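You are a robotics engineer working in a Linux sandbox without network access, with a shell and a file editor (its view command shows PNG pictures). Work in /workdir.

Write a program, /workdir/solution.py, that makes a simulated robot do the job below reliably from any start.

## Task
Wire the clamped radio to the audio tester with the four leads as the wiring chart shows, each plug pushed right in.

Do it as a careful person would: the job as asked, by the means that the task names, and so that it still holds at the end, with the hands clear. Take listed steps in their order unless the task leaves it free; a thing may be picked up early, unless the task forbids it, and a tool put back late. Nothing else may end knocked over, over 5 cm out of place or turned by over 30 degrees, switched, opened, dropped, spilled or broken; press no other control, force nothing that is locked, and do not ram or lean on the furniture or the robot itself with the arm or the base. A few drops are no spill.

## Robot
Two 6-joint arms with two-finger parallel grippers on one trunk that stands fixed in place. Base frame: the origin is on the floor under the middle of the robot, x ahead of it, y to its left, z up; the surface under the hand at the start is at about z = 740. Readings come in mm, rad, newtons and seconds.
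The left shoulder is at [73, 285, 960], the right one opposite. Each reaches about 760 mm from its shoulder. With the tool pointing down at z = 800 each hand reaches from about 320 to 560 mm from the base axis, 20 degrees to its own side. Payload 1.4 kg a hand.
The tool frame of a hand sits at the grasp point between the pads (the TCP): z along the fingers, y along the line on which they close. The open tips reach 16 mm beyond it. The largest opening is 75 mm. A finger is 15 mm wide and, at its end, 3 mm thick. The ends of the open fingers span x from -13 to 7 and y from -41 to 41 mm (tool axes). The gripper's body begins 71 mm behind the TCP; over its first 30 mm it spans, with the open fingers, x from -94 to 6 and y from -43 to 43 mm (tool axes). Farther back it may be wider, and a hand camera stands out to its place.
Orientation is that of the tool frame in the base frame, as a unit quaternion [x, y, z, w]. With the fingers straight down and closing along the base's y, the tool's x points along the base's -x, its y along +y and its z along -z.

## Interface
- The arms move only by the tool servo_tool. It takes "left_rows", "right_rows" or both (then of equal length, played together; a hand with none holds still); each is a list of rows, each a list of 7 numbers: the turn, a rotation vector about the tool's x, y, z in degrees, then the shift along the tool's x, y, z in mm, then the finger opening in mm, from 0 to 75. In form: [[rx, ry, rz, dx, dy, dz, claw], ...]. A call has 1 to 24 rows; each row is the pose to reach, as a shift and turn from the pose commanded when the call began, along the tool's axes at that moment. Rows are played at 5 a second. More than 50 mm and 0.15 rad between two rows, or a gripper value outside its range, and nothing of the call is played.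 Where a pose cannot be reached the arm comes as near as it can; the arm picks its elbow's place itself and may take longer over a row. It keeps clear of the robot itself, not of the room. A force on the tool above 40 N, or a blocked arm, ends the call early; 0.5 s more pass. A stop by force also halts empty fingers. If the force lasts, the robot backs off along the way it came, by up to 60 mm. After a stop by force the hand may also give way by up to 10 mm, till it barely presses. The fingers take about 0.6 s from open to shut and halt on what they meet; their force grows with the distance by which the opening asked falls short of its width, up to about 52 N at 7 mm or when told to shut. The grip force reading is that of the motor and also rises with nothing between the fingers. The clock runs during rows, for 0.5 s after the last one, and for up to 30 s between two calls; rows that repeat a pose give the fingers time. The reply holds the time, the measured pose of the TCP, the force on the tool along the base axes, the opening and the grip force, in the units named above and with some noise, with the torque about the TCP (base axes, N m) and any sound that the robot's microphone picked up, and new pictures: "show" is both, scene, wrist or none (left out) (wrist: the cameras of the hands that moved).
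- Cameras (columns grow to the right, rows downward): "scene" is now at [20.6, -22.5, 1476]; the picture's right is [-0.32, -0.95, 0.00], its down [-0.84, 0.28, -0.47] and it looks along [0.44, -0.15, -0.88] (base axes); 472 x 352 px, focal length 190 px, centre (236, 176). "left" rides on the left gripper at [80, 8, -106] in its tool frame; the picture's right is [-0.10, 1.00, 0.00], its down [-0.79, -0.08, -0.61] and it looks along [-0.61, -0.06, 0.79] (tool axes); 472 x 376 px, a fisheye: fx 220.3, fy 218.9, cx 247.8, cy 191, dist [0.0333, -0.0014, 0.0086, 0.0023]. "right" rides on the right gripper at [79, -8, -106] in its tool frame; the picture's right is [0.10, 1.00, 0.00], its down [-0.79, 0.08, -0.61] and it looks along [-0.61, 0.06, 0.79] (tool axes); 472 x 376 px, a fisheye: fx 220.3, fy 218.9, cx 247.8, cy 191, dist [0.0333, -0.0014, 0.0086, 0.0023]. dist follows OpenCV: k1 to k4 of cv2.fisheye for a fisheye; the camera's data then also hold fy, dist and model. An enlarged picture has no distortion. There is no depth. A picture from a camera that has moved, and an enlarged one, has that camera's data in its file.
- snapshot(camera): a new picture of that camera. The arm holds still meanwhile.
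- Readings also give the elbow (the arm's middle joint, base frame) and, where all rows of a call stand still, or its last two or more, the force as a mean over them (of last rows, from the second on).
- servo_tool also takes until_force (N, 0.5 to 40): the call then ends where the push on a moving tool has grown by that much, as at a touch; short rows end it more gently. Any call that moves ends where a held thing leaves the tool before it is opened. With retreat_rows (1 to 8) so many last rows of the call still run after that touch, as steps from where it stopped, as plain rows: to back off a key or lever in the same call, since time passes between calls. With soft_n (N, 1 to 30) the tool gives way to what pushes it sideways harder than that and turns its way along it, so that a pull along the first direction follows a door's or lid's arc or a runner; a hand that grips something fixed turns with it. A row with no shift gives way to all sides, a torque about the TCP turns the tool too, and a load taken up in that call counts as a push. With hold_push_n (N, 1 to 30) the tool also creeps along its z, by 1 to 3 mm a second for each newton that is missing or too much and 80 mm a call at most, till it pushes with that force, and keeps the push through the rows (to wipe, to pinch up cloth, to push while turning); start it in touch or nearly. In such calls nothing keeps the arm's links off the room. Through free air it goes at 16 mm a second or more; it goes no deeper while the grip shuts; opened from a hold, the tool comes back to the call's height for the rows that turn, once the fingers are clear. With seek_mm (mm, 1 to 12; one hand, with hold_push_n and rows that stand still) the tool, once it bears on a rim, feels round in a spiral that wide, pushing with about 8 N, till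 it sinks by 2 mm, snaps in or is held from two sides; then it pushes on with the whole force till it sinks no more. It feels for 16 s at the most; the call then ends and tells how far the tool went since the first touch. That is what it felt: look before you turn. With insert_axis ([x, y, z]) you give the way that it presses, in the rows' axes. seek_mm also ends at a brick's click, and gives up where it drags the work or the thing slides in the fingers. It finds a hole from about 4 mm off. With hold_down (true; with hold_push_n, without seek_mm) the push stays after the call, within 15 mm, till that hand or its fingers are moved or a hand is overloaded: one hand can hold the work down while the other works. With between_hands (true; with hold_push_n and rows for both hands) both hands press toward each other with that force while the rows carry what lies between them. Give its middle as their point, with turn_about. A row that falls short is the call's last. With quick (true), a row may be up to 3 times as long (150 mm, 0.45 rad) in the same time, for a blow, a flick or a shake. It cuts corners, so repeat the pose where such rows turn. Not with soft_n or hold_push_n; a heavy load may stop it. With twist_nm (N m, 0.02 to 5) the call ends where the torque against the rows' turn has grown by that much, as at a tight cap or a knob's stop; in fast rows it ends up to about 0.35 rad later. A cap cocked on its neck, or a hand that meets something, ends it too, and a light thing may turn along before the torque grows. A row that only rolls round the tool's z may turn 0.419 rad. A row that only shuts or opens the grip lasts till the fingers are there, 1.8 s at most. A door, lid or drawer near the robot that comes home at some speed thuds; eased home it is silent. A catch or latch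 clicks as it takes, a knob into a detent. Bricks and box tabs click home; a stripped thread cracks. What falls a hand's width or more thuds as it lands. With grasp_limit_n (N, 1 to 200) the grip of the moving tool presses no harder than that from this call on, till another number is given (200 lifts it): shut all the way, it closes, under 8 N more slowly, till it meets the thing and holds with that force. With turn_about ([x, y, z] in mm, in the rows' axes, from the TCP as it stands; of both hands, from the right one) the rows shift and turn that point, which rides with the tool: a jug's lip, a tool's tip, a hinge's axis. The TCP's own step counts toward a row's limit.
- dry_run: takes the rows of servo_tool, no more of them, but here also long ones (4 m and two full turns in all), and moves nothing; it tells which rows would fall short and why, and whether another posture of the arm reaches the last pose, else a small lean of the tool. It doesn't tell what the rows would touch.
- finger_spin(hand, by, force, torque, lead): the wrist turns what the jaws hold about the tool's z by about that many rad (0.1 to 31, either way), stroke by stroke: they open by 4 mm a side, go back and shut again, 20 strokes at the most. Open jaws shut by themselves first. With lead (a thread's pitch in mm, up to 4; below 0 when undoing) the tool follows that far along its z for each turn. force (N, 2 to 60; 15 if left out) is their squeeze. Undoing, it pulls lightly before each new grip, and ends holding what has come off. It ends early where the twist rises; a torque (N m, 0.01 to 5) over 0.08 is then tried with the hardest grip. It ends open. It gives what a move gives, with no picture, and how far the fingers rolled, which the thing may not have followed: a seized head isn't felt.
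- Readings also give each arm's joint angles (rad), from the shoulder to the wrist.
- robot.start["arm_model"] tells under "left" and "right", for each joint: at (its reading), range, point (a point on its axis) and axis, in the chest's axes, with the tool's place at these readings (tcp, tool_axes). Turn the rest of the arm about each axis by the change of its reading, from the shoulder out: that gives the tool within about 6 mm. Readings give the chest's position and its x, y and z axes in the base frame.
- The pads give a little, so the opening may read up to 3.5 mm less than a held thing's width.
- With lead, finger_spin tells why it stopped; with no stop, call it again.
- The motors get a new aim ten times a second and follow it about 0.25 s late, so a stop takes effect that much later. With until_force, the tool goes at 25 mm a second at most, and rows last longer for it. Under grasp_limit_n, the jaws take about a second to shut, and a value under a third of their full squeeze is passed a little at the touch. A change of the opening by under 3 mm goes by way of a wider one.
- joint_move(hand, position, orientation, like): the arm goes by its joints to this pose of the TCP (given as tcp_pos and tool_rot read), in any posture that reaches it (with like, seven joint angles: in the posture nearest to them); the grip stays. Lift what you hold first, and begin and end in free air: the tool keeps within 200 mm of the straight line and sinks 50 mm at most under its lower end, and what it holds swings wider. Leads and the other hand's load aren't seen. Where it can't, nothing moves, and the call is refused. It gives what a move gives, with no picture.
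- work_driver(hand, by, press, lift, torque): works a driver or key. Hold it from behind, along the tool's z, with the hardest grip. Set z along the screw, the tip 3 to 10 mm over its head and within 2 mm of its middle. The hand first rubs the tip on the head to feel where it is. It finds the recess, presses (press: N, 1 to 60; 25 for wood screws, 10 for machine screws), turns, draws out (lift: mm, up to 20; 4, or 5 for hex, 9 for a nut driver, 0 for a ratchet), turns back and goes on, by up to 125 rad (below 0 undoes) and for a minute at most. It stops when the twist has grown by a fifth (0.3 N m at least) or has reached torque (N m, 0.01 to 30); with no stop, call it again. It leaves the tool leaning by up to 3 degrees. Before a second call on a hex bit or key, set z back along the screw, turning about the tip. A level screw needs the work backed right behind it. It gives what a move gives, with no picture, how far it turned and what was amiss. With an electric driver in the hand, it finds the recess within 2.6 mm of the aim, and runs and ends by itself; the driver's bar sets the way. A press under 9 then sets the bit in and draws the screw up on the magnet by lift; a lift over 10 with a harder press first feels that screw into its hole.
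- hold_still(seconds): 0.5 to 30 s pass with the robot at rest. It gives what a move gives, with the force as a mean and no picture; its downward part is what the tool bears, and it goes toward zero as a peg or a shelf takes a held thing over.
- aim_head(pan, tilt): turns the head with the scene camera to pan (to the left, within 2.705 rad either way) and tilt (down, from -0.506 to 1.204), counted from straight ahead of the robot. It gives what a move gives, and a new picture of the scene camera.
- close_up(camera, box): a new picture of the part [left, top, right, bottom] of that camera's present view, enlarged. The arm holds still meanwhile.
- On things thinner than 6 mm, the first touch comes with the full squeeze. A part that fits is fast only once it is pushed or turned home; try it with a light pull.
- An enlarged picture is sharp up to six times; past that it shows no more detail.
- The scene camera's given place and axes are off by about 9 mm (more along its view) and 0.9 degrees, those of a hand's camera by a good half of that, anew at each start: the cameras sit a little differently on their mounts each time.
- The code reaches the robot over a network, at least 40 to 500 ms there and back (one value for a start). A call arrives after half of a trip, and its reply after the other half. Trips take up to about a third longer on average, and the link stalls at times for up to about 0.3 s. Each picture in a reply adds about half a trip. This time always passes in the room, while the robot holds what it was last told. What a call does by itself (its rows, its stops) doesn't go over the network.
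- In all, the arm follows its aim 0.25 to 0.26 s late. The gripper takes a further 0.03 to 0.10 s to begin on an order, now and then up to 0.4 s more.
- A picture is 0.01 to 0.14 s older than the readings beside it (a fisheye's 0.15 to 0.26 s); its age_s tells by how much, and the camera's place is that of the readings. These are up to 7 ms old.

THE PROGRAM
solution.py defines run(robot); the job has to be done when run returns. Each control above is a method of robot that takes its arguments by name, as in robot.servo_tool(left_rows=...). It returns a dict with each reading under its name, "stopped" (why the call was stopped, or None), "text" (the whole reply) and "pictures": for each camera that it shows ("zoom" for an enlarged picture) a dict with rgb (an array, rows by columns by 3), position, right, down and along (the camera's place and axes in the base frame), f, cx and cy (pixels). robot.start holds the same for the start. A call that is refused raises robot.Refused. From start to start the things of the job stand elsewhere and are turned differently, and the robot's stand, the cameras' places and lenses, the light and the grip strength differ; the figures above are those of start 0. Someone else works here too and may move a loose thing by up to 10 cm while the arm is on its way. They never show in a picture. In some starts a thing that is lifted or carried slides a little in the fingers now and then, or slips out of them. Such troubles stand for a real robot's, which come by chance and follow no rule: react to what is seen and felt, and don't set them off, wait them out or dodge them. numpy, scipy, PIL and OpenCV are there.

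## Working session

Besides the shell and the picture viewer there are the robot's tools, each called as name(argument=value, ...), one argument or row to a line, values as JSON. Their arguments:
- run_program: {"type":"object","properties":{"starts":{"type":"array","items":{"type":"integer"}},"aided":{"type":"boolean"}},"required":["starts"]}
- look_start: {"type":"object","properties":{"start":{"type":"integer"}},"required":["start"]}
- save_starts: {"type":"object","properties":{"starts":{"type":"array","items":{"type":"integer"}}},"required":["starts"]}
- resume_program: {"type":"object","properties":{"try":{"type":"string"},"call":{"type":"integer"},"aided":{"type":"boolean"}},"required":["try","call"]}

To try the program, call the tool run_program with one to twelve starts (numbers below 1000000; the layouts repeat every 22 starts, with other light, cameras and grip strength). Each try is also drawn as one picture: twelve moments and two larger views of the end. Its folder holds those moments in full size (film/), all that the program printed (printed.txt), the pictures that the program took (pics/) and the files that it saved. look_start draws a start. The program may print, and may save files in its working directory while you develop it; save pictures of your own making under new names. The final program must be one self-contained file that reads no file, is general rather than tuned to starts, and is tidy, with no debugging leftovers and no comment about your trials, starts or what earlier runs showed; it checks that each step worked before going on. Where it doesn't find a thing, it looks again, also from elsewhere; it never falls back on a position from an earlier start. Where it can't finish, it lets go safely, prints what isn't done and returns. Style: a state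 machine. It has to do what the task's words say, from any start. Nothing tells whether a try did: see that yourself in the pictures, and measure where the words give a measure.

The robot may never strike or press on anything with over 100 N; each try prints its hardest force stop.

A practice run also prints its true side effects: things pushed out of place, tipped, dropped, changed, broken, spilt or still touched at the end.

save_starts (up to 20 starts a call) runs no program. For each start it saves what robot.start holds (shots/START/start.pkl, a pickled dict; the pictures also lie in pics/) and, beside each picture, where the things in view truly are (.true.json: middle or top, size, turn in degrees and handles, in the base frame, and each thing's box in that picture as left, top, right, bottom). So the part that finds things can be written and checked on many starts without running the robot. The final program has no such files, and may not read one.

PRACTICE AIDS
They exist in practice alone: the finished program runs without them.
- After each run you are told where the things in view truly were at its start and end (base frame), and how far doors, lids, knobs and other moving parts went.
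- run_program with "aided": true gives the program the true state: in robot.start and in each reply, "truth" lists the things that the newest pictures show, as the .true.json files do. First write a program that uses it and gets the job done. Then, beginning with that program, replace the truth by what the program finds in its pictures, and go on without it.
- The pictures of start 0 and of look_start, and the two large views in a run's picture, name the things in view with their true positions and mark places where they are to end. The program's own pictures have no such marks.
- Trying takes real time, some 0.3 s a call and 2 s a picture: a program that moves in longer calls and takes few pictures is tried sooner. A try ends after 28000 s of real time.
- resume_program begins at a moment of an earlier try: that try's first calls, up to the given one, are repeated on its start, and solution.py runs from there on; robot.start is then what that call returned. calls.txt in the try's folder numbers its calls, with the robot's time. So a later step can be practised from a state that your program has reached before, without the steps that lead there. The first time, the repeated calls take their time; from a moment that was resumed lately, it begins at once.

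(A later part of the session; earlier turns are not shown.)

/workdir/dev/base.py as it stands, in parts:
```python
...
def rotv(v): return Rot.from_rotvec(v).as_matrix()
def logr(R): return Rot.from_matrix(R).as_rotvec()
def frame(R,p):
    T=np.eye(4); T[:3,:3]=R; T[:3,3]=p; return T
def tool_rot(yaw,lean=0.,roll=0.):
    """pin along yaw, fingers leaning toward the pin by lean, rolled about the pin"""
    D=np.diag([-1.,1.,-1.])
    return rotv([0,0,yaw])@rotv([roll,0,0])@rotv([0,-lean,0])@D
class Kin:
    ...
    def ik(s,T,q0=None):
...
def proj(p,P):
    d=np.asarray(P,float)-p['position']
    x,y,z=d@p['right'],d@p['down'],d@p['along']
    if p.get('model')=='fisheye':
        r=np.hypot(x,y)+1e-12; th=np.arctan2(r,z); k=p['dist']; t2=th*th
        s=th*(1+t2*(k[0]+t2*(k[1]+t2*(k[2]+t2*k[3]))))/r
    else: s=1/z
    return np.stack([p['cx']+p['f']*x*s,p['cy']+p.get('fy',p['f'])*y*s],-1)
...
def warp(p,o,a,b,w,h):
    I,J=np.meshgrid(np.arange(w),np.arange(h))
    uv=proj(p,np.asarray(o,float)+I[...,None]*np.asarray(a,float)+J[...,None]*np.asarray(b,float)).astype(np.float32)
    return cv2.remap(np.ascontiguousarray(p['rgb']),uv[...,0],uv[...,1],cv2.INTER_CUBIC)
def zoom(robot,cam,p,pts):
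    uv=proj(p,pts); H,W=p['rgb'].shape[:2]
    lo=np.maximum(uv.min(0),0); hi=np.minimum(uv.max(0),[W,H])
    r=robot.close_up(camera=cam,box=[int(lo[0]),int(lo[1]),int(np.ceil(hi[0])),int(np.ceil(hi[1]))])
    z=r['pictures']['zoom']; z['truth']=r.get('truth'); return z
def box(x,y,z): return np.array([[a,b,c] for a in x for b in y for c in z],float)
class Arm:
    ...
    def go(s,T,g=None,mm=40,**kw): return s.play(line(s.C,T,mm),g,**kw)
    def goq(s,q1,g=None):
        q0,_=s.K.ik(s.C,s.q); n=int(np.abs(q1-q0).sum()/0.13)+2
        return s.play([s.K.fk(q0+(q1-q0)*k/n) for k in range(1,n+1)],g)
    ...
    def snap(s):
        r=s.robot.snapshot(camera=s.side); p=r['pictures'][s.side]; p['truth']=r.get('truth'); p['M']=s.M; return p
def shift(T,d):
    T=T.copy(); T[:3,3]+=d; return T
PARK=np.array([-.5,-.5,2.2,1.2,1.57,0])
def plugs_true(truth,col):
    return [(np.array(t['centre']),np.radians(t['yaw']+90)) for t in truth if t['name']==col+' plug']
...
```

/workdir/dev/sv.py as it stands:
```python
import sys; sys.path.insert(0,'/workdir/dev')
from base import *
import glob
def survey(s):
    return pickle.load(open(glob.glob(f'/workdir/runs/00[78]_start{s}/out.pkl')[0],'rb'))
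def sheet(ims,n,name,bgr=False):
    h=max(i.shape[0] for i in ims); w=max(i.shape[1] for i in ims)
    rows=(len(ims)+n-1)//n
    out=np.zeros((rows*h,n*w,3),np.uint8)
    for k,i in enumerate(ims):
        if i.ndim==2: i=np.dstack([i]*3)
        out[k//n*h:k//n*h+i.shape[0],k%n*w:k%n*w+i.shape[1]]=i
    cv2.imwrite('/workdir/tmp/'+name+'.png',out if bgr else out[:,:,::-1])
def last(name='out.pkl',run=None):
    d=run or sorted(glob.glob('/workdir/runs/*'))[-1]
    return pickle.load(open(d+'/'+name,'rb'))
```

run_program(
  starts=[12],
  aided=true,
)

```text
start 12: the program ran to its end; ended at 20 s after 23 calls; force stops 0; side effects: wire white lead a is still touched; picture: runs/010_start12/film.png
truly, at the start (base frame, mm): black lead middle [402.0, 15.0, 742.0]; black plug middle [546.0, 121.0, 747.0], turned -63.0 degrees; black plug middle [572.0, 67.0, 747.0], turned -63.0 degrees; red lead middle [369.0, -277.0, 743.0]; red plug middle [308.0, -30.0, 747.0], turned 14.0 degrees; red plug middle [430.0, -524.0, 747.0], turned -166.0 degrees; yellow lead middle [483.0, -291.0, 744.0]; yellow plug middle [472.0, -75.0, 747.0], turned 1.0 degrees; yellow plug middle [482.0, -507.0, 747.0], turned 180.0 degrees; white lead middle [475.0, -372.0, 743.0]; white plug middle [434.0, -205.0, 747.0], turned 13.0 degrees; white plug middle [518.0, -538.0, 747.0], turned -163.0 degrees; top tool cabinet drawer middle [607.0, 600.0, 872.0], slid to 0.0 (shut 0.0, open 375.0); second tool cabinet drawer middle [607.0, 600.0, 779.0], slid to 0.0 (shut 0.0, open 375.0)
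truly, at the end (base frame, mm): black lead middle [402.0, 15.0, 742.0]; black plug middle [546.0, 121.0, 747.0], turned -63.0 degrees; black plug middle [572.0, 67.0, 747.0], turned -63.0 degrees; red lead middle [369.0, -277.0, 743.0]; red plug middle [308.0, -30.0, 747.0], turned 14.0 degrees; red plug middle [430.0, -524.0, 747.0], turned -166.0 degrees; yellow lead middle [461.0, -292.0, 746.0]; yellow plug middle [472.0, -75.0, 747.0], turned 1.0 degrees; yellow plug middle [477.0, -507.0, 747.0], turned -166.0 degrees; white lead middle [410.0, -246.0, 751.0]; white plug middle [453.0, -131.0, 777.0], turned -89.0 degrees; white plug middle [470.0, -401.0, 747.0], turned -149.0 degrees; wiring chart middle [798.0, -230.0, 913.0], turned -84.0 degrees; top tool cabinet drawer middle [607.0, 600.0, 872.0], slid to 0.0 (shut 0.0, open 375.0); second tool cabinet drawer middle [607.0, 600.0, 779.0], slid to 0.0 (shut 0.0, open 375.0)
truly, parts that move: top tool cabinet drawer slides from 0 (shut) to 375 (open) mm: 0 at the start, 0 to 0 on the way, 0 at the end; second tool cabinet drawer slides from 0 (shut) to 375 (open) mm: 0 at the start, 0 to 0 on the way, 0 at the end
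[ 0.122  0.556  1.648  0.997  1.05  -1.692] 6.959176065251102e-05
above    t 6.6 p [ 431.5 -212.   848.5] dp [-3.4 -3.1  1. ] dR [-0.5  0.1 -0.4] F [-0.5, 0.4, 0.5] gap 32.4 0.1 None
near     t 8.6 p [ 430.7 -210.5  774.9] dp [-4.8 -3.7  1.6] dR [-0.4 -0.1 -0.1] F [-1.8, 0.6, -0.1] gap 32.4 0.1 None
touch    t 11.1 p [ 434.7 -209.3  754.2] dp [0. 0. 0.] dR [0. 0. 0.] F [-1.3, -0.3, 0.4] gap 32.4 0.1 stopped in row 8 (right hand): the force on the tool changed by as much as was asked; the commanded pose now lies on the row's line, as far along as the tool got
t: 11.1
left_tcp_pos: [311.4, 363.9, 982.2]
left_tool_rot: [0.0, 1.0, 0.003, -0.005]
left_force: [0.5, 0.4, -0.3]
left_wrist_torque: [0.02, -0.01, 0.0]
left_finger_gap: 75.0
left_grasp_force: 0.1
left_joint angles: [-0.208, 0.122, 0.0, 1.689, 1.339, 1.58, -0.208]
left_elbow: [111.1, 310.8, 1222.3]
r
grip     t 12.5 p [ 434.6 -209.   754.9] dp [-0.1  0.3  0.7] dR [-0.   0.1  0.1] F [-1.5, -0.6, 0.3] gap 14.1 57.5 None
lift     t 13.8 p [ 432.4 -209.8  798.2] dp [-2.3 -0.5 -6. ] dR [-0.1  0.8 -0. ] F [0.9, -0.7, -1.7] gap 14.1 57.5 None
turn     t 17.9 p [ 425.8 -135.8  813.9] dp [0.8 1.2 2.4] dR [0.7 0.1 0.3] F [-1.3, -1.1, 0.7] gap 14.1 58.0 None
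pre      t 19.4 p [ 449.9 -135.3  784.4] dp [1.2 6.  3.1] dR [0.7 0.1 0.3] F [0.9, 0.6, 1.5] gap 14.1 58.2 None
```

```bash
cd /workdir; cat > tmp/t.py <<'EOF'
import sys; sys.path.insert(0,'dev')
from sv import *
o=last()
sheet([p['rgb'][::-1,::-1] for p in o if p is not o[8]],4,'a')
EOF
python3 tmp/t.py;  cat $(ls -d runs/* | tail -1)/printed.txt | cut -c1-250
```

```text
[ 0.122  0.556  1.648  0.997  1.05  -1.692] 6.959176065251102e-05
above    t 6.6 p [ 431.5 -212.   848.5] dp [-3.4 -3.1  1. ] dR [-0.5  0.1 -0.4] F [-0.5, 0.4, 0.5] gap 32.4 0.1 None
near     t 8.6 p [ 430.7 -210.5  774.9] dp [-4.8 -3.7  1.6] dR [-0.4 -0.1 -0.1] F [-1.8, 0.6, -0.1] gap 32.4 0.1 None
touch    t 11.1 p [ 434.7 -209.3  754.2] dp [0. 0. 0.] dR [0. 0. 0.] F [-1.3, -0.3, 0.4] gap 32.4 0.1 stopped in row 8 (right hand): the force on the tool changed by as much as was asked; the commanded pose now lies on the row's line, as far along as
t: 11.1
left_tcp_pos: [311.4, 363.9, 982.2]
left_tool_rot: [0.0, 1.0, 0.003, -0.005]
left_force: [0.5, 0.4, -0.3]
left_wrist_torque: [0.02, -0.01, 0.0]
left_finger_gap: 75.0
left_grasp_force: 0.1
left_joint angles: [-0.208, 0.122, 0.0, 1.689, 1.339, 1.58, -0.208]
left_elbow: [111.1, 310.8, 1222.3]
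r
grip     t 12.5 p [ 434.6 -209.   754.9] dp [-0.1  0.3  0.7] dR [-0.   0.1  0.1] F [-1.5, -0.6, 0.3] gap 14.1 57.5 None
lift     t 13.8 p [ 432.4 -209.8  798.2] dp [-2.3 -0.5 -6. ] dR [-0.1  0.8 -0. ] F [0.9, -0.7, -1.7] gap 14.1 57.5 None
turn     t 17.9 p [ 425.8 -135.8  813.9] dp [0.8 1.2 2.4] dR [0.7 0.1 0.3] F [-1.3, -1.1, 0.7] gap 14.1 58.0 None
pre      t 19.4 p [ 449.9 -135.3  784.4] dp [1.2 6.  3.1] dR [0.7 0.1 0.3] F [0.9, 0.6, 1.5] gap 14.1 58.2 None
```

View /workdir/tmp/a.png

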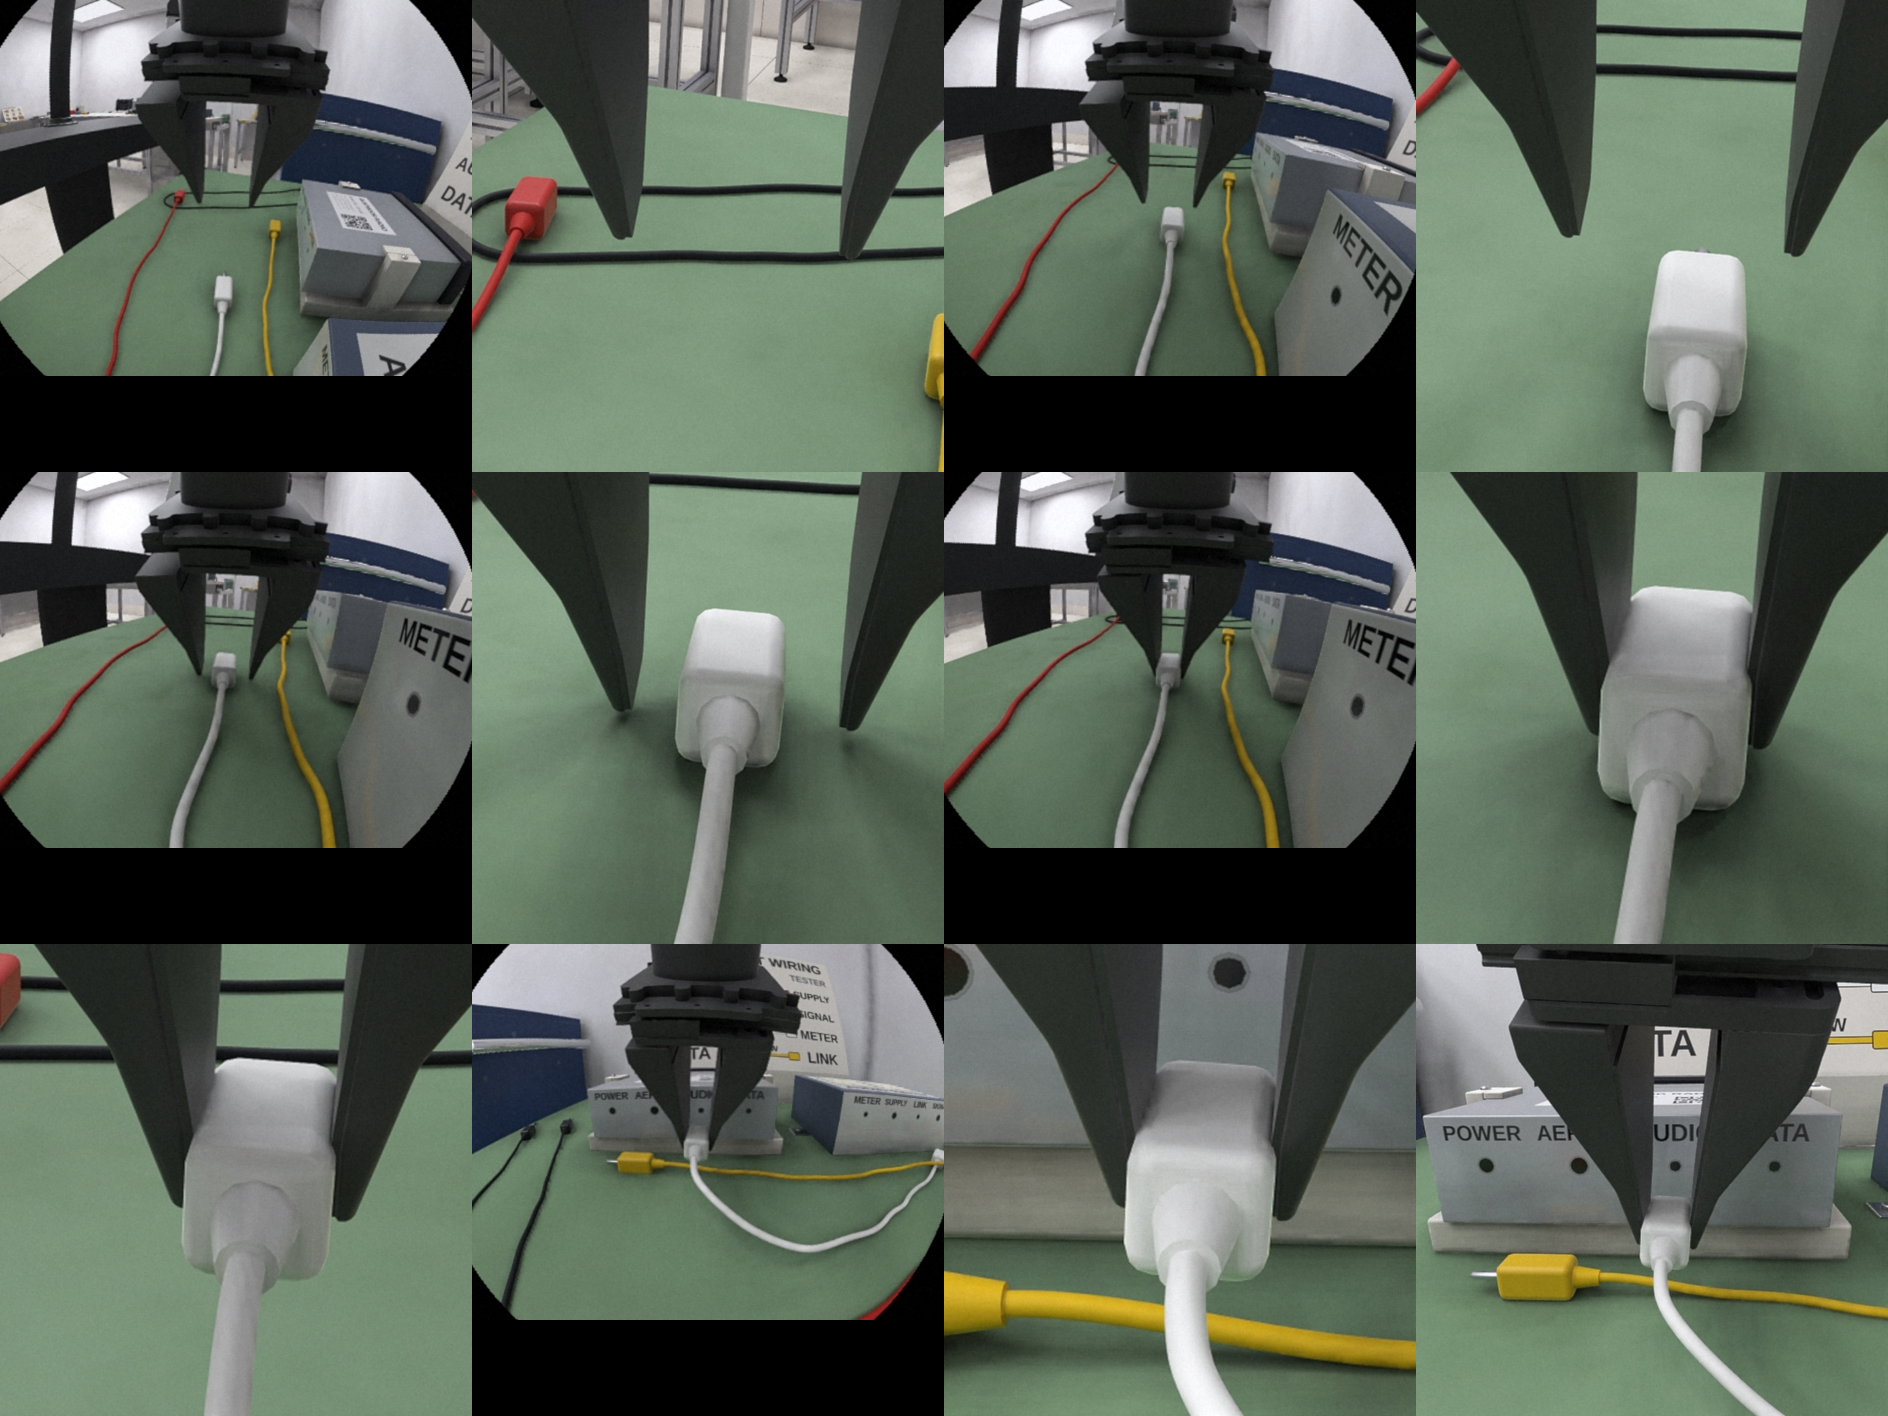

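```bash
cd /workdir; cat > solution.py <<'EOF'
import sys; sys.path.insert(0,'/workdir/dev')
from base import *
def run(robot):
    S=robot.start; out={'start':S,'views':[]}
    A={s:Arm(robot,s) for s in ('left','right')}
    for a in A.values(): a.goq(PARK,30)
    r=robot.aim_head(pan=-0.2,tilt=1.0); p=r['pictures']['scene']; truth=r['truth']; out['truth']=truth
    im=warp(p,[900,500,740],[0,-3,0],[-3,0,0],433,280).astype(float)
    g=(im[...,1]>1.1*im[...,0])&(im[...,1]>1.1*im[...,2])
    cols=np.nonzero(g.sum(0)>40)[0]; rws=np.nonzero(g.sum(1)>100)[0]
    yl,yr,xf=500-3*cols[0],500-3*cols[-1],900-3*rws[-1]; out['table']=(yl,yr,xf)
    out['radio']=zoom(robot,'scene',p,box([xf+255,xf+295],[yl-180,yl-420],[740,820]))
    out['tester']=zoom(robot,'scene',p,box([xf+255,xf+295],[yl-440,yl-680],[740,820]))
    def view(a,T,g,tag,pts=None):
        q,e=a.K.ik(T)
        if e>1: print('skip',tag); return
        a.goq(q,g) if np.linalg.norm(T[:3,3]-a.C[:3,3])>200 else a.go(T,g)
        p=a.snap(); v={'tag':tag,'side':a.side,'p':p,'r':{k:x for k,x in a.r.items() if k!='pictures'}}
        if pts is not None: v['z']=zoom(robot,a.side,p,pts)
        out['views'].append(v)
    x=xf+262
    for side,list_ in (('right',[('tester',548),('radio',288)]),('left',[('radio',288)])):
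        a=A[side]
        for name,dy in list_:
            y=yl-dy; face=box([x],[y-115,y+115],[735,820])
            view(a,frame(tool_rot(0,.5),[x-80,y,880]),75,'up')
            for lean,d,dy2,z in ((.7,70,0,830),(.5,60,0,810),(.5,50,50,790),(.5,50,-50,790),(.35,60,0,800)):
                view(a,frame(tool_rot(0,lean),[x-d,y+dy2,z]),75 if z>800 else 15,name,face)
            a.go(shift(a.C,[0,0,70]))
        if side=='right':
            for col in ('red','yellow'):
                c,yaw=min(plugs_true(truth,col),key=lambda t:abs(t[0][1]+150))
                view(a,frame(tool_rot(0,0),c+[45,0,75]),75,col,c+box([-25,25],[-45,45],[0]))
        else:
            c,yaw=min(plugs_true(truth,'black'),key=lambda t:t[0][0])
            view(a,frame(tool_rot(-1.2,0),c+[15,-45,85]),75,'black',c+box([-45,45],[-45,45],[0]))
        a.go(shift(a.C,[0,0,90])); a.goq(PARK,30)
    pickle.dump(out,open('out.pkl','wb'))
EOF
```

```text
(no output)
```

run_program(
  starts=[1,9,8],
  aided=true,
)

```text
start 1: the program ran to its end; ended at 95 s after 76 calls; force stops 0; side effects: none; picture: runs/011_start1/film.png
truly, at the start (base frame, mm): black lead middle [288.0, 316.0, 736.0]; black plug middle [457.0, 263.0, 747.0], turned -117.0 degrees; black plug middle [430.0, 210.0, 747.0], turned -117.0 degrees; red lead middle [314.0, -145.0, 743.0]; red plug middle [280.0, 108.0, 747.0], turned 8.0 degrees; red plug middle [348.0, -397.0, 747.0], turned -172.0 degrees; yellow lead middle [342.0, -91.0, 743.0]; yellow plug middle [327.0, 125.0, 747.0], turned 2.0 degrees; yellow plug middle [349.0, -307.0, 747.0], turned 176.0 degrees; white lead middle [405.0, -38.0, 743.0]; white plug middle [402.0, 134.0, 747.0], turned 1.0 degrees; white plug middle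 [407.0, -210.0, 747.0], turned -179.0 degrees
truly, at the end (base frame, mm): black lead middle [288.0, 316.0, 736.0]; black plug middle [457.0, 263.0, 747.0], turned -117.0 degrees; black plug middle [430.0, 210.0, 747.0], turned -117.0 degrees; red lead middle [314.0, -145.0, 743.0]; red plug middle [280.0, 108.0, 747.0], turned 8.0 degrees; red plug middle [348.0, -397.0, 747.0], turned -172.0 degrees; yellow lead middle [342.0, -91.0, 743.0]; yellow plug middle [327.0, 125.0, 747.0], turned 2.0 degrees; yellow plug middle [349.0, -307.0, 747.0], turned 176.0 degrees; white lead middle [405.0, -38.0, 743.0]; white plug middle [402.0, 134.0, 747.0], turned 1.0 degrees; white plug middle [407.0, -210.0, 747.0], turned -179.0 degrees

start 9: the program ran to its end; ended at 104 s after 77 calls; force stops 0; side effects: none; picture: runs/011_start9/film.png
truly, at the start (base frame, mm): black lead middle [338.0, 168.0, 742.0]; black plug middle [489.0, 263.0, 747.0], turned -68.0 degrees; black plug middle [512.0, 207.0, 747.0], turned -68.0 degrees; red lead middle [273.0, -181.0, 743.0]; red plug middle [291.0, 73.0, 747.0], turned -4.0 degrees; red plug middle [256.0, -435.0, 747.0], turned 176.0 degrees; yellow lead middle [361.0, -219.0, 743.0]; yellow plug middle [350.0, -3.0, 747.0], turned 3.0 degrees; yellow plug middle [371.0, -436.0, 747.0], turned -177.0 degrees; white lead middle [412.0, -75.0, 743.0]; white plug middle [426.0, 96.0, 747.0], turned -5.0 degrees; white plug middle [397.0, -246.0, 747.0], turned 175.0 degrees
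truly, at the end (base frame, mm): black lead middle [338.0, 168.0, 742.0]; black plug middle [489.0, 263.0, 747.0], turned -68.0 degrees; black plug middle [512.0, 207.0, 747.0], turned -68.0 degrees; red lead middle [273.0, -181.0, 743.0]; red plug middle [291.0, 73.0, 747.0], turned -4.0 degrees; red plug middle [256.0, -435.0, 747.0], turned 176.0 degrees; yellow lead middle [361.0, -219.0, 743.0]; yellow plug middle [350.0, -3.0, 747.0], turned 3.0 degrees; yellow plug middle [371.0, -436.0, 747.0], turned -177.0 degrees; white lead middle [412.0, -75.0, 743.0]; white plug middle [426.0, 96.0, 747.0], turned -5.0 degrees; white plug middle [397.0, -246.0, 747.0], turned 175.0 degrees

start 8: the program ran to its end; ended at 102 s after 75 calls; force stops 0; side effects: none; picture: runs/011_start8/film.png
truly, at the start (base frame, mm): black lead middle [300.0, 129.0, 742.0]; black plug middle [454.0, 163.0, 747.0], turned -63.0 degrees; black plug middle [481.0, 109.0, 747.0], turned -63.0 degrees; red lead middle [261.0, -234.0, 743.0]; red plug middle [294.0, 19.0, 747.0], turned -7.0 degrees; red plug middle [228.0, -486.0, 747.0], turned 173.0 degrees; yellow lead middle [362.0, -144.0, 743.0]; yellow plug middle [388.0, 71.0, 747.0], turned -7.0 degrees; yellow plug middle [335.0, -359.0, 747.0], turned 173.0 degrees; white lead middle [410.0, -213.0, 743.0]; white plug middle [399.0, -41.0, 747.0], turned 4.0 degrees; white plug middle [422.0, -385.0, 747.0], turned -176.0 degrees
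truly, at the end (base frame, mm): black lead middle [300.0, 129.0, 742.0]; black plug middle [454.0, 163.0, 747.0], turned -63.0 degrees; black plug middle [481.0, 109.0, 747.0], turned -63.0 degrees; red lead middle [261.0, -234.0, 743.0]; red plug middle [294.0, 19.0, 747.0], turned -7.0 degrees; red plug middle [228.0, -486.0, 747.0], turned 173.0 degrees; yellow lead middle [362.0, -144.0, 743.0]; yellow plug middle [388.0, 71.0, 747.0], turned -7.0 degrees; yellow plug middle [335.0, -359.0, 747.0], turned 173.0 degrees; white lead middle [410.0, -213.0, 743.0]; white plug middle [399.0, -41.0, 747.0], turned 4.0 degrees; white plug middle [422.0, -385.0, 747.0], turned -176.0 degrees
truly, parts that move: top tool cabinet drawer slides from 0 (shut) to 375 (open) mm: 0 at the start, 0 to 0 on the way, 0 at the end; second tool cabinet drawer slides from 0 (shut) to 375 (open) mm: 0 at the start, 0 to 0 on the way, 0 at the end
```

```bash
cd /workdir; cat > tmp/t.py <<'EOF'
import sys; sys.path.insert(0,'dev')
from sv import *
o=last(run='runs/011_start1')
V=[v for v in o['views'] if 'z' in v]
print([(i,v['side'],v['tag']) for i,v in enumerate(V)])
sheet([v['z']['rgb'][::-1,::-1] for v in [V[i] for i in (0,1,2,4,5,6,7,9)]+[v for v in V if v['tag'] in('red','yellow','black')]],4,'a')
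EOF
python3 tmp/t.py
```

```text
[(0, 'right', 'tester'), (1, 'right', 'tester'), (2, 'right', 'tester'), (3, 'right', 'tester'), (4, 'right', 'tester'), (5, 'right', 'radio'), (6, 'right', 'radio'), (7, 'right', 'radio'), (8, 'right', 'radio'), (9, 'right', 'radio'), (10, 'right', 'red'), (11, 'right', 'yellow'), (12, 'left', 'radio'), (13, 'left', 'radio'), (14, 'left', 'radio'), (15, 'left', 'radio'), (16, 'left', 'radio'), (17, 'left', 'black')]
```

View /workdir/tmp/a.png

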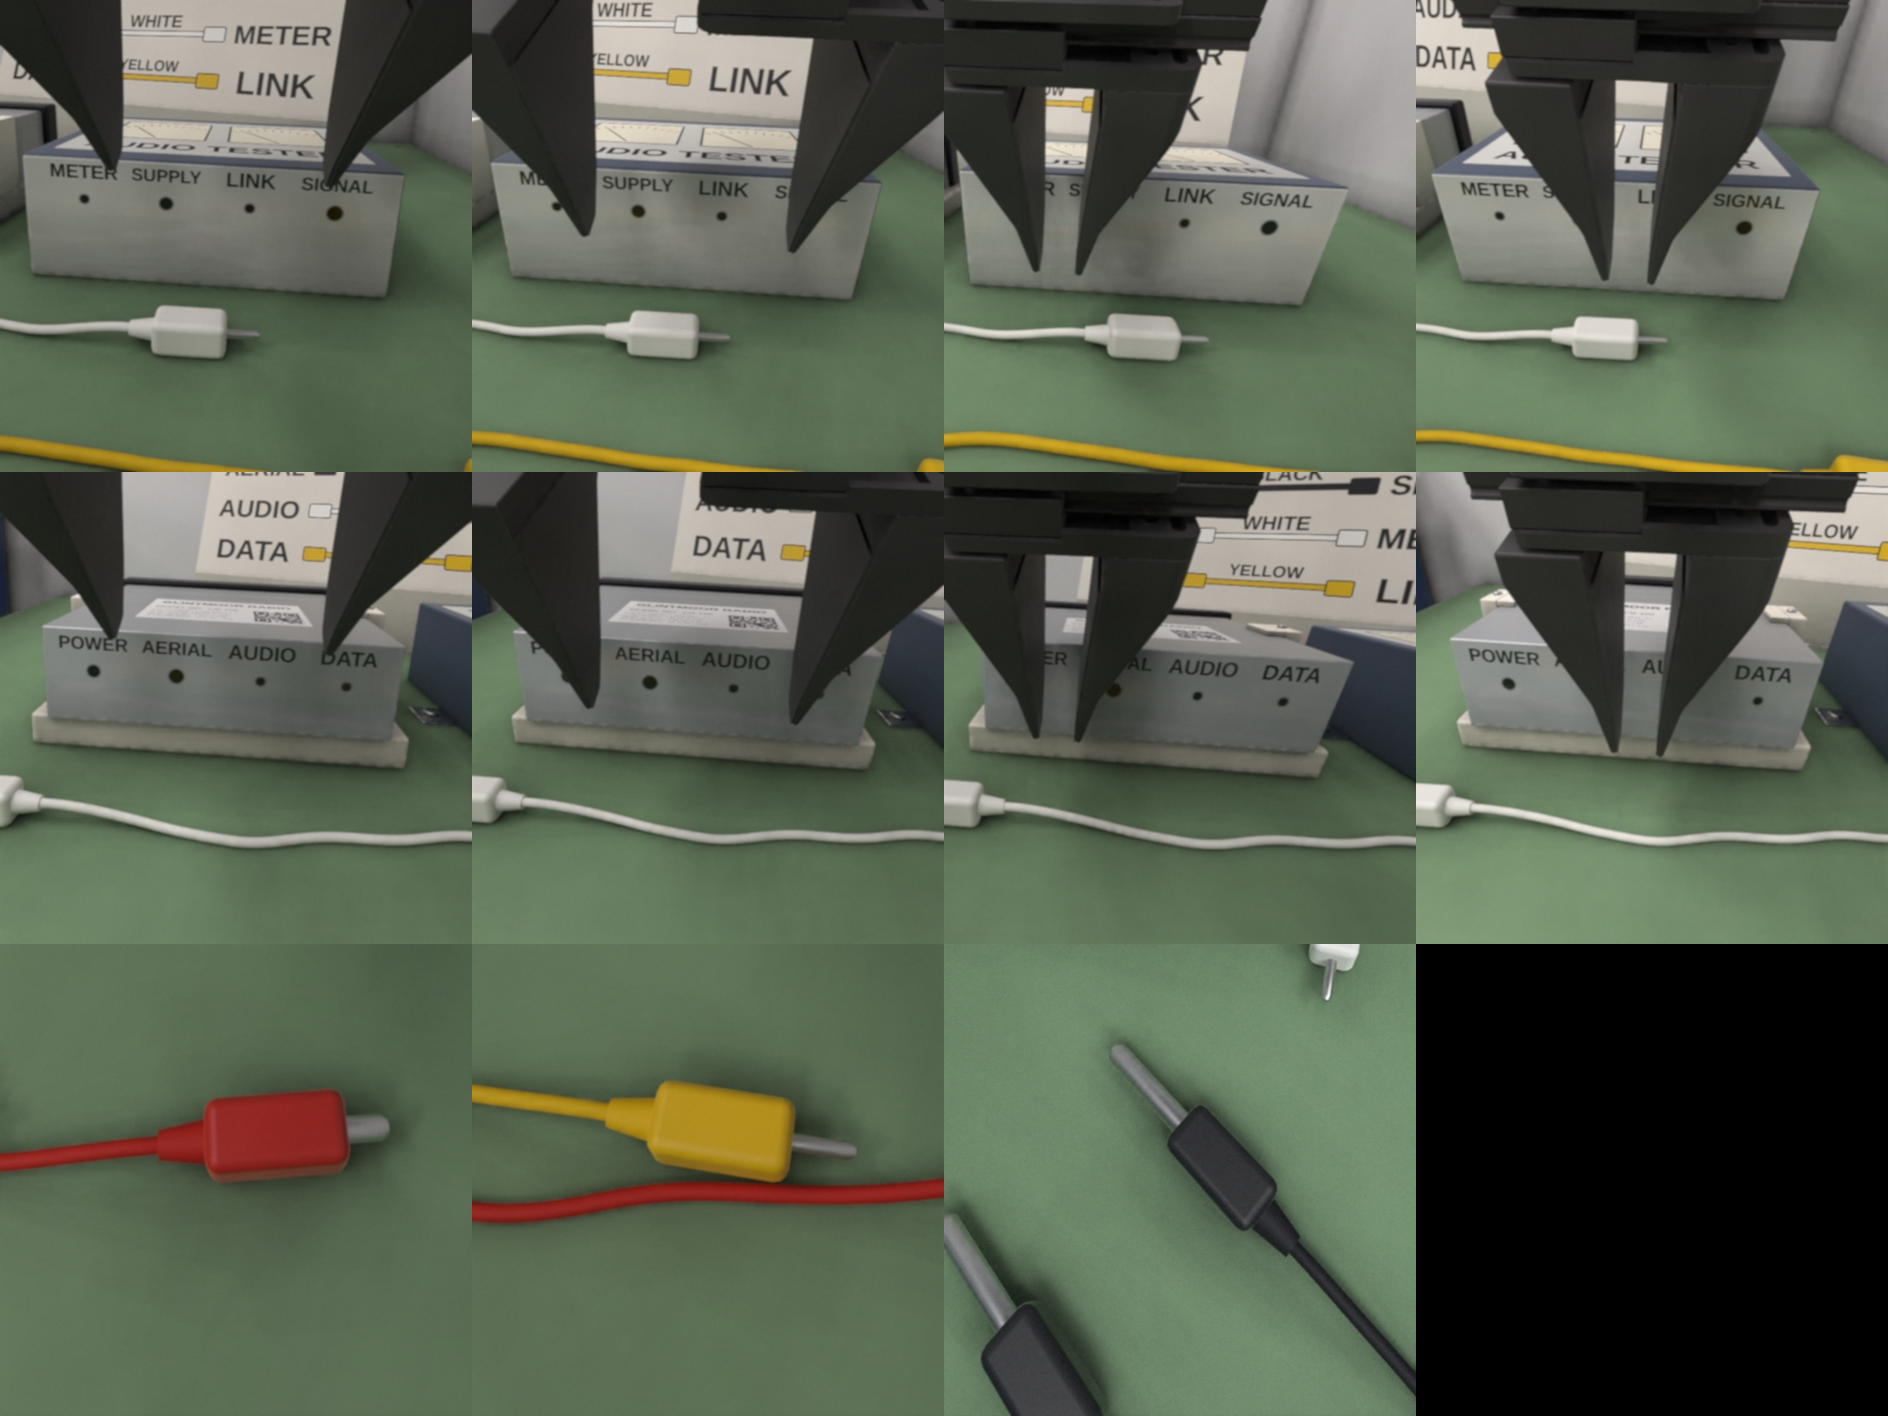

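```bash
cd /workdir; cat > dev/vis.py <<'EOF'
from base import *
from scipy.optimize import least_squares
from itertools import combinations
def place(T,P): return np.asarray(P,float)@T[:3,:3].T+T[:3,3]
def nudge(T,d): return T@frame(rotv(d[3:6]),d[:3])
def sample(img,uv):
    uv=np.asarray(uv,np.float32); sh=uv.shape[:-1]; u=uv.reshape(-1,sh[-1],2)
    return cv2.remap(img,u[...,0],u[...,1],cv2.INTER_LINEAR,borderMode=cv2.BORDER_REPLICATE).reshape(sh+img.shape[2:])
def flat(p,T,step,y,z):
    return warp(p,place(T,[0,y,z]),-T[:3,1]*step,-T[:3,2]*step,int(2*y/step)+1,int(2*z/step)+1)
def ink(rgb,size):
    g=cv2.GaussianBlur(rgb.astype(np.float32).mean(2),(0,0),0.8)
    bg=cv2.morphologyEx(g,cv2.MORPH_CLOSE,np.ones((size,size),np.uint8))
    return 1-(g+4)/(cv2.blur(bg,(5,5))+4)
def holes(p,T,step=.4,y=150,z=70):
    k=ink(flat(p,T,step,y,z),int(13/step))
    n,lab,st,cen=cv2.connectedComponentsWithStats((k>.35).astype(np.uint8))
    out=[]
    for i in range(1,n):
        w,h,a=st[i,2]*step,st[i,3]*step,st[i,4]*step**2
        if 3<w<11 and 2.5<h<11 and .6<w/h<1.6 and a>.62*w*h:
            m=cv2.dilate((lab==i).astype(np.uint8),np.ones((5,5)))>0
            ring=(cv2.dilate(m.astype(np.uint8),np.ones((9,9)))>0)&~m
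            if (k[ring]>.3).mean()>.02: continue
            J,I=np.nonzero(m); wt=np.clip(k[m]-.15,0,.3)
            out.append([0,y-step*(I@wt)/wt.sum(),z-step*(J@wt)/wt.sum(),2*np.sqrt(a/np.pi)])
    out=np.array(sorted(out,key=lambda h:-h[1]))
    best=None
    for c in combinations(range(len(out)),4):
        H=out[list(c)]; d=np.diff(H[:,1:3],axis=0); e=np.abs(d-d.mean(0)).max()
        if 34<-d[:,0].mean()<56 and e<4 and (best is None or e<best[0]): best=(e,H)
    return None if best is None else best[1]
def steps(img,uv,nrm,reach,spread=2.):
    s=np.arange(-reach-2,reach+2.01,.5); tan=np.c_[-nrm[:,1],nrm[:,0]]
    prof=sum(sample(img,uv[:,None]+s[None,:,None]*nrm[:,None]+t*tan[:,None]) for t in (-spread,0,spread))/3
    g=np.linalg.norm(prof[:,4:]-prof[:,:-4],axis=2); s=s[2:-2]
    k=np.argmax((g*np.exp(-.5*(s/reach)**2))[:,1:-1],1)+1; i=np.arange(len(uv))
    a,b,c=g[i,k-1],g[i,k],g[i,k+1]
    return s[k]+.5*np.clip(.5*(a-c)/np.minimum(a-2*b+c,-1e-6),-1,1),b
EOF
cat > tmp/t.py <<'EOF'
import sys; sys.path.insert(0,'dev')
from sv import *
from vis import *
HY=np.array([[0,y,0] for y in (66,22,-22,-66.)])
dims={'tester':[100,-100,25,-50.],'radio':[90,-90,25,-25.]}
def rect(d):
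    P=[];N=[]
    for t in np.linspace(.03,.97,40):
        y=d[0]+(d[1]-d[0])*t; P+=[[0,y,d[2]],[0,y,d[3]]]; N+=[[0,0,1],[0,0,-1]]
    for t in np.linspace(.08,.92,16):
        z=d[2]+(d[3]-d[2])*t; P+=[[0,d[0],z],[0,d[1],z]]; N+=[[0,1,0],[0,-1,0]]
    return np.array(P),np.array(N,float)
ims=[]
for s in (1,9,8):
    o=last(run=f'runs/011_start{s}'); yl,yr,xf=o['table']
    V=[(v['side'],v['tag'],v['z']) for v in o['views'] if v['tag'] in dims]
    for side,tag,p in [V[0],V[5],V[10],('scene','radio',o['radio']),('scene','tester',o['tester'])]:
        T=frame(np.eye(3),[xf+262,yl-(288 if tag=='radio' else 548),778 if tag=='radio' else 790])
        H=holes(p,T)
        if H is None: print(s,side,tag,'none'); continue
        uvh=proj(p,place(T,H[:,:3])); img=cv2.GaussianBlur(p['rgb'].astype(np.float32),(0,0),.7)
        f=lambda x:np.r_[(proj(p,place(nudge(T,x),HY))-uvh).ravel()*5,x[3:]*10]
        T=nudge(T,least_squares(f,np.zeros(6)).x); d=np.array(dims[tag])
        for reach in (10,6,3,2,2):
            P,N=rect(d); uv=proj(p,place(T,P)); tn=proj(p,place(T,P+np.cross(N,[1,0,0])))-uv; n=np.c_[tn[:,1],-tn[:,0]]; n/=np.linalg.norm(n,axis=1)[:,None]
            off,g=steps(img,uv,n,reach); tgt=uv+n*off[:,None]
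            f=lambda x:np.r_[(proj(p,place(nudge(T,x),HY))-uvh).ravel()*3,((proj(p,place(nudge(T,x),rect(d+x[6:])[0]))-tgt)*n).sum(1)*(g>5)]
            r=least_squares(f,np.zeros(10),loss='cauchy',f_scale=.5); T=nudge(T,r.x); d=d+r.x[6:]
        print(s,side,tag,'dims',d.round(2),'pos',T[:3,3].round(1),'rot',np.degrees(logr(T[:3,:3])).round(2),'res',np.median(np.abs(r.fun)).round(2),holes(p,T)[:,1:].T.round(2).ravel())
        im=flat(p,T,.5,115,55)
        for q in rect(d)[0]: cv2.circle(im,(int(round((115-q[1])/.5)),int(round((55-q[2])/.5))),1,(255,0,0))
        ims.append(im)
sheet(ims,4,'a')
EOF
python3 tmp/t.py
```

```text
1 right tester dims [ 98.4  -97.9   27.08 -46.06] pos [ 461.4 -207.5  793.4] rot [-1.05 -1.14  0.71] res 0.08 [ 66.03  21.98 -22.05 -65.97  -0.02   0.01   0.01  -0.01   5.07   7.12   5.07   8.19]
1 right radio dims [ 92.78 -91.97  22.38 -28.09] pos [459.1  47.3 794.3] rot [-0.18 -0.99  0.29] res 0.21 [ 66.03  21.92 -22.01 -65.68   0.14   0.06  -0.04  -0.13   6.83   7.75   4.65   4.56]
1 left radio dims [ 92.71 -92.44  22.47 -28.14] pos [456.6  38.  779.1] rot [ 0.81  1.33 -1.48] res 0.27 [ 66.03  21.96 -22.04 -65.96   0.11   0.04  -0.05  -0.15   6.93   7.82   4.82   4.69]
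1 scene radio dims [ 92.7  -92.73  24.84 -41.79] pos [477.   48.5 750.6] rot [ 0.64 -2.33 -0.45] res 0.07 [ 65.98  22.03 -21.99 -66.02  -0.01   0.01  -0.01   0.     7.25   8.33   5.22   5.22]
1 scene tester dims [ 98.65 -98.06  23.33 -45.4 ] pos [ 473.3 -213.3  750.8] rot [ 0.38  0.26 -0.6 ] res 0.05 [ 65.99  22.02 -22.   -66.01  -0.    -0.02   0.     0.02   5.28   7.26   5.26   8.29]
9 right tester dims [ 28.02 -97.96  27.76 -45.98] pos [ 457.3 -199.3  792.6] rot [ 0.54 -2.48 -0.45] res 0.04 [ 66.01  21.98 -22.01 -65.98  -0.02  -0.    -0.01   0.03   5.28   7.35   5.26   8.36]
9 right radio dims [ 83.73 -92.66  22.54 -28.22] pos [453.4  59.2 794.2] rot [ 2.11 -2.47 -0.41] res 0.12 [ 66.01  21.99 -22.03 -65.99   0.1    0.05  -0.04  -0.1    7.06   7.97   4.82   4.88]
9 left radio dims [ 92.65 -92.44  22.56 -28.19] pos [467.5  20.9 797.2] rot [-4.66 -3.06  0.32] res 0.16 [ 66.02  21.97 -22.05 -65.97   0.09   0.04  -0.06  -0.12   7.01   7.91   4.84   4.99]
9 scene radio dims [ 92.52 -92.77  24.8  -41.32] pos [480.3  39.1 752.4] rot [-0.3  -2.87  0.39] res 0.04 [ 66.01  21.97 -21.97 -66.02  -0.01   0.    -0.03   0.02   7.08   8.3    5.22   5.24]
9 scene tester dims [ 98.74 -97.95  23.27 -45.34] pos [ 481.  -222.6  755.6] rot [-0.46 -0.37  0.3 ] res 0.05 [ 65.98  22.03 -21.99 -66.01  -0.01   0.01  -0.03   0.02   5.34   7.32   5.3    8.31]
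8 right tester dims [ 98.19 -97.82  27.88 -46.22] pos [ 456.4 -309.   795.8] rot [-0.85 -3.02 -1.68] res 0.08 [ 66.02  21.99 -22.02 -65.98  -0.03   0.01  -0.03   0.02   5.3    7.4    5.32   8.33]
8 right radio dims [ 92.6  -92.45  22.59 -28.04] pos [451.6 -43.4 797.4] rot [ 2.65 -2.64 -1.68] res 0.15 [ 66.    22.01 -22.03 -65.99   0.03   0.07  -0.05  -0.05   7.04   7.95   4.88   4.96]
8 left radio dims [ 4.963e+02 -1.190e+10 -1.215e+06 -1.689e+06] pos [466.7 -72.2 790.7] rot [-3.56  1.8   0.14] res 0.0 [ 66.    22.   -21.99 -66.     0.     0.01  -0.01   0.01   7.01   7.86   4.84   4.86]Traceback (most recent call last):
  File "/workdir/tmp/t.py", line 31, in <module>
    for q in rect(d)[0]: cv2.circle(im,(int(round((115-q[1])/.5)),int(round((55-q[2])/.5))),1,(255,0,0))
                         ~~~~~~~~~~^^^^^^^^^^^^^^^^^^^^^^^^^^^^^^^^^^^^^^^^^^^^^^^^^^^^^^^^^^^^^^^^^^^^^
cv2.error: OpenCV(4.12.0) :-1: error: (-5:Bad argument) in function 'circle'
> Overload resolution failed:
>  - Can't parse 'center'. Sequence item with index 0 has a wrong type
>  - Can't parse 'center'. Sequence item with index 0 has a wrong type
```

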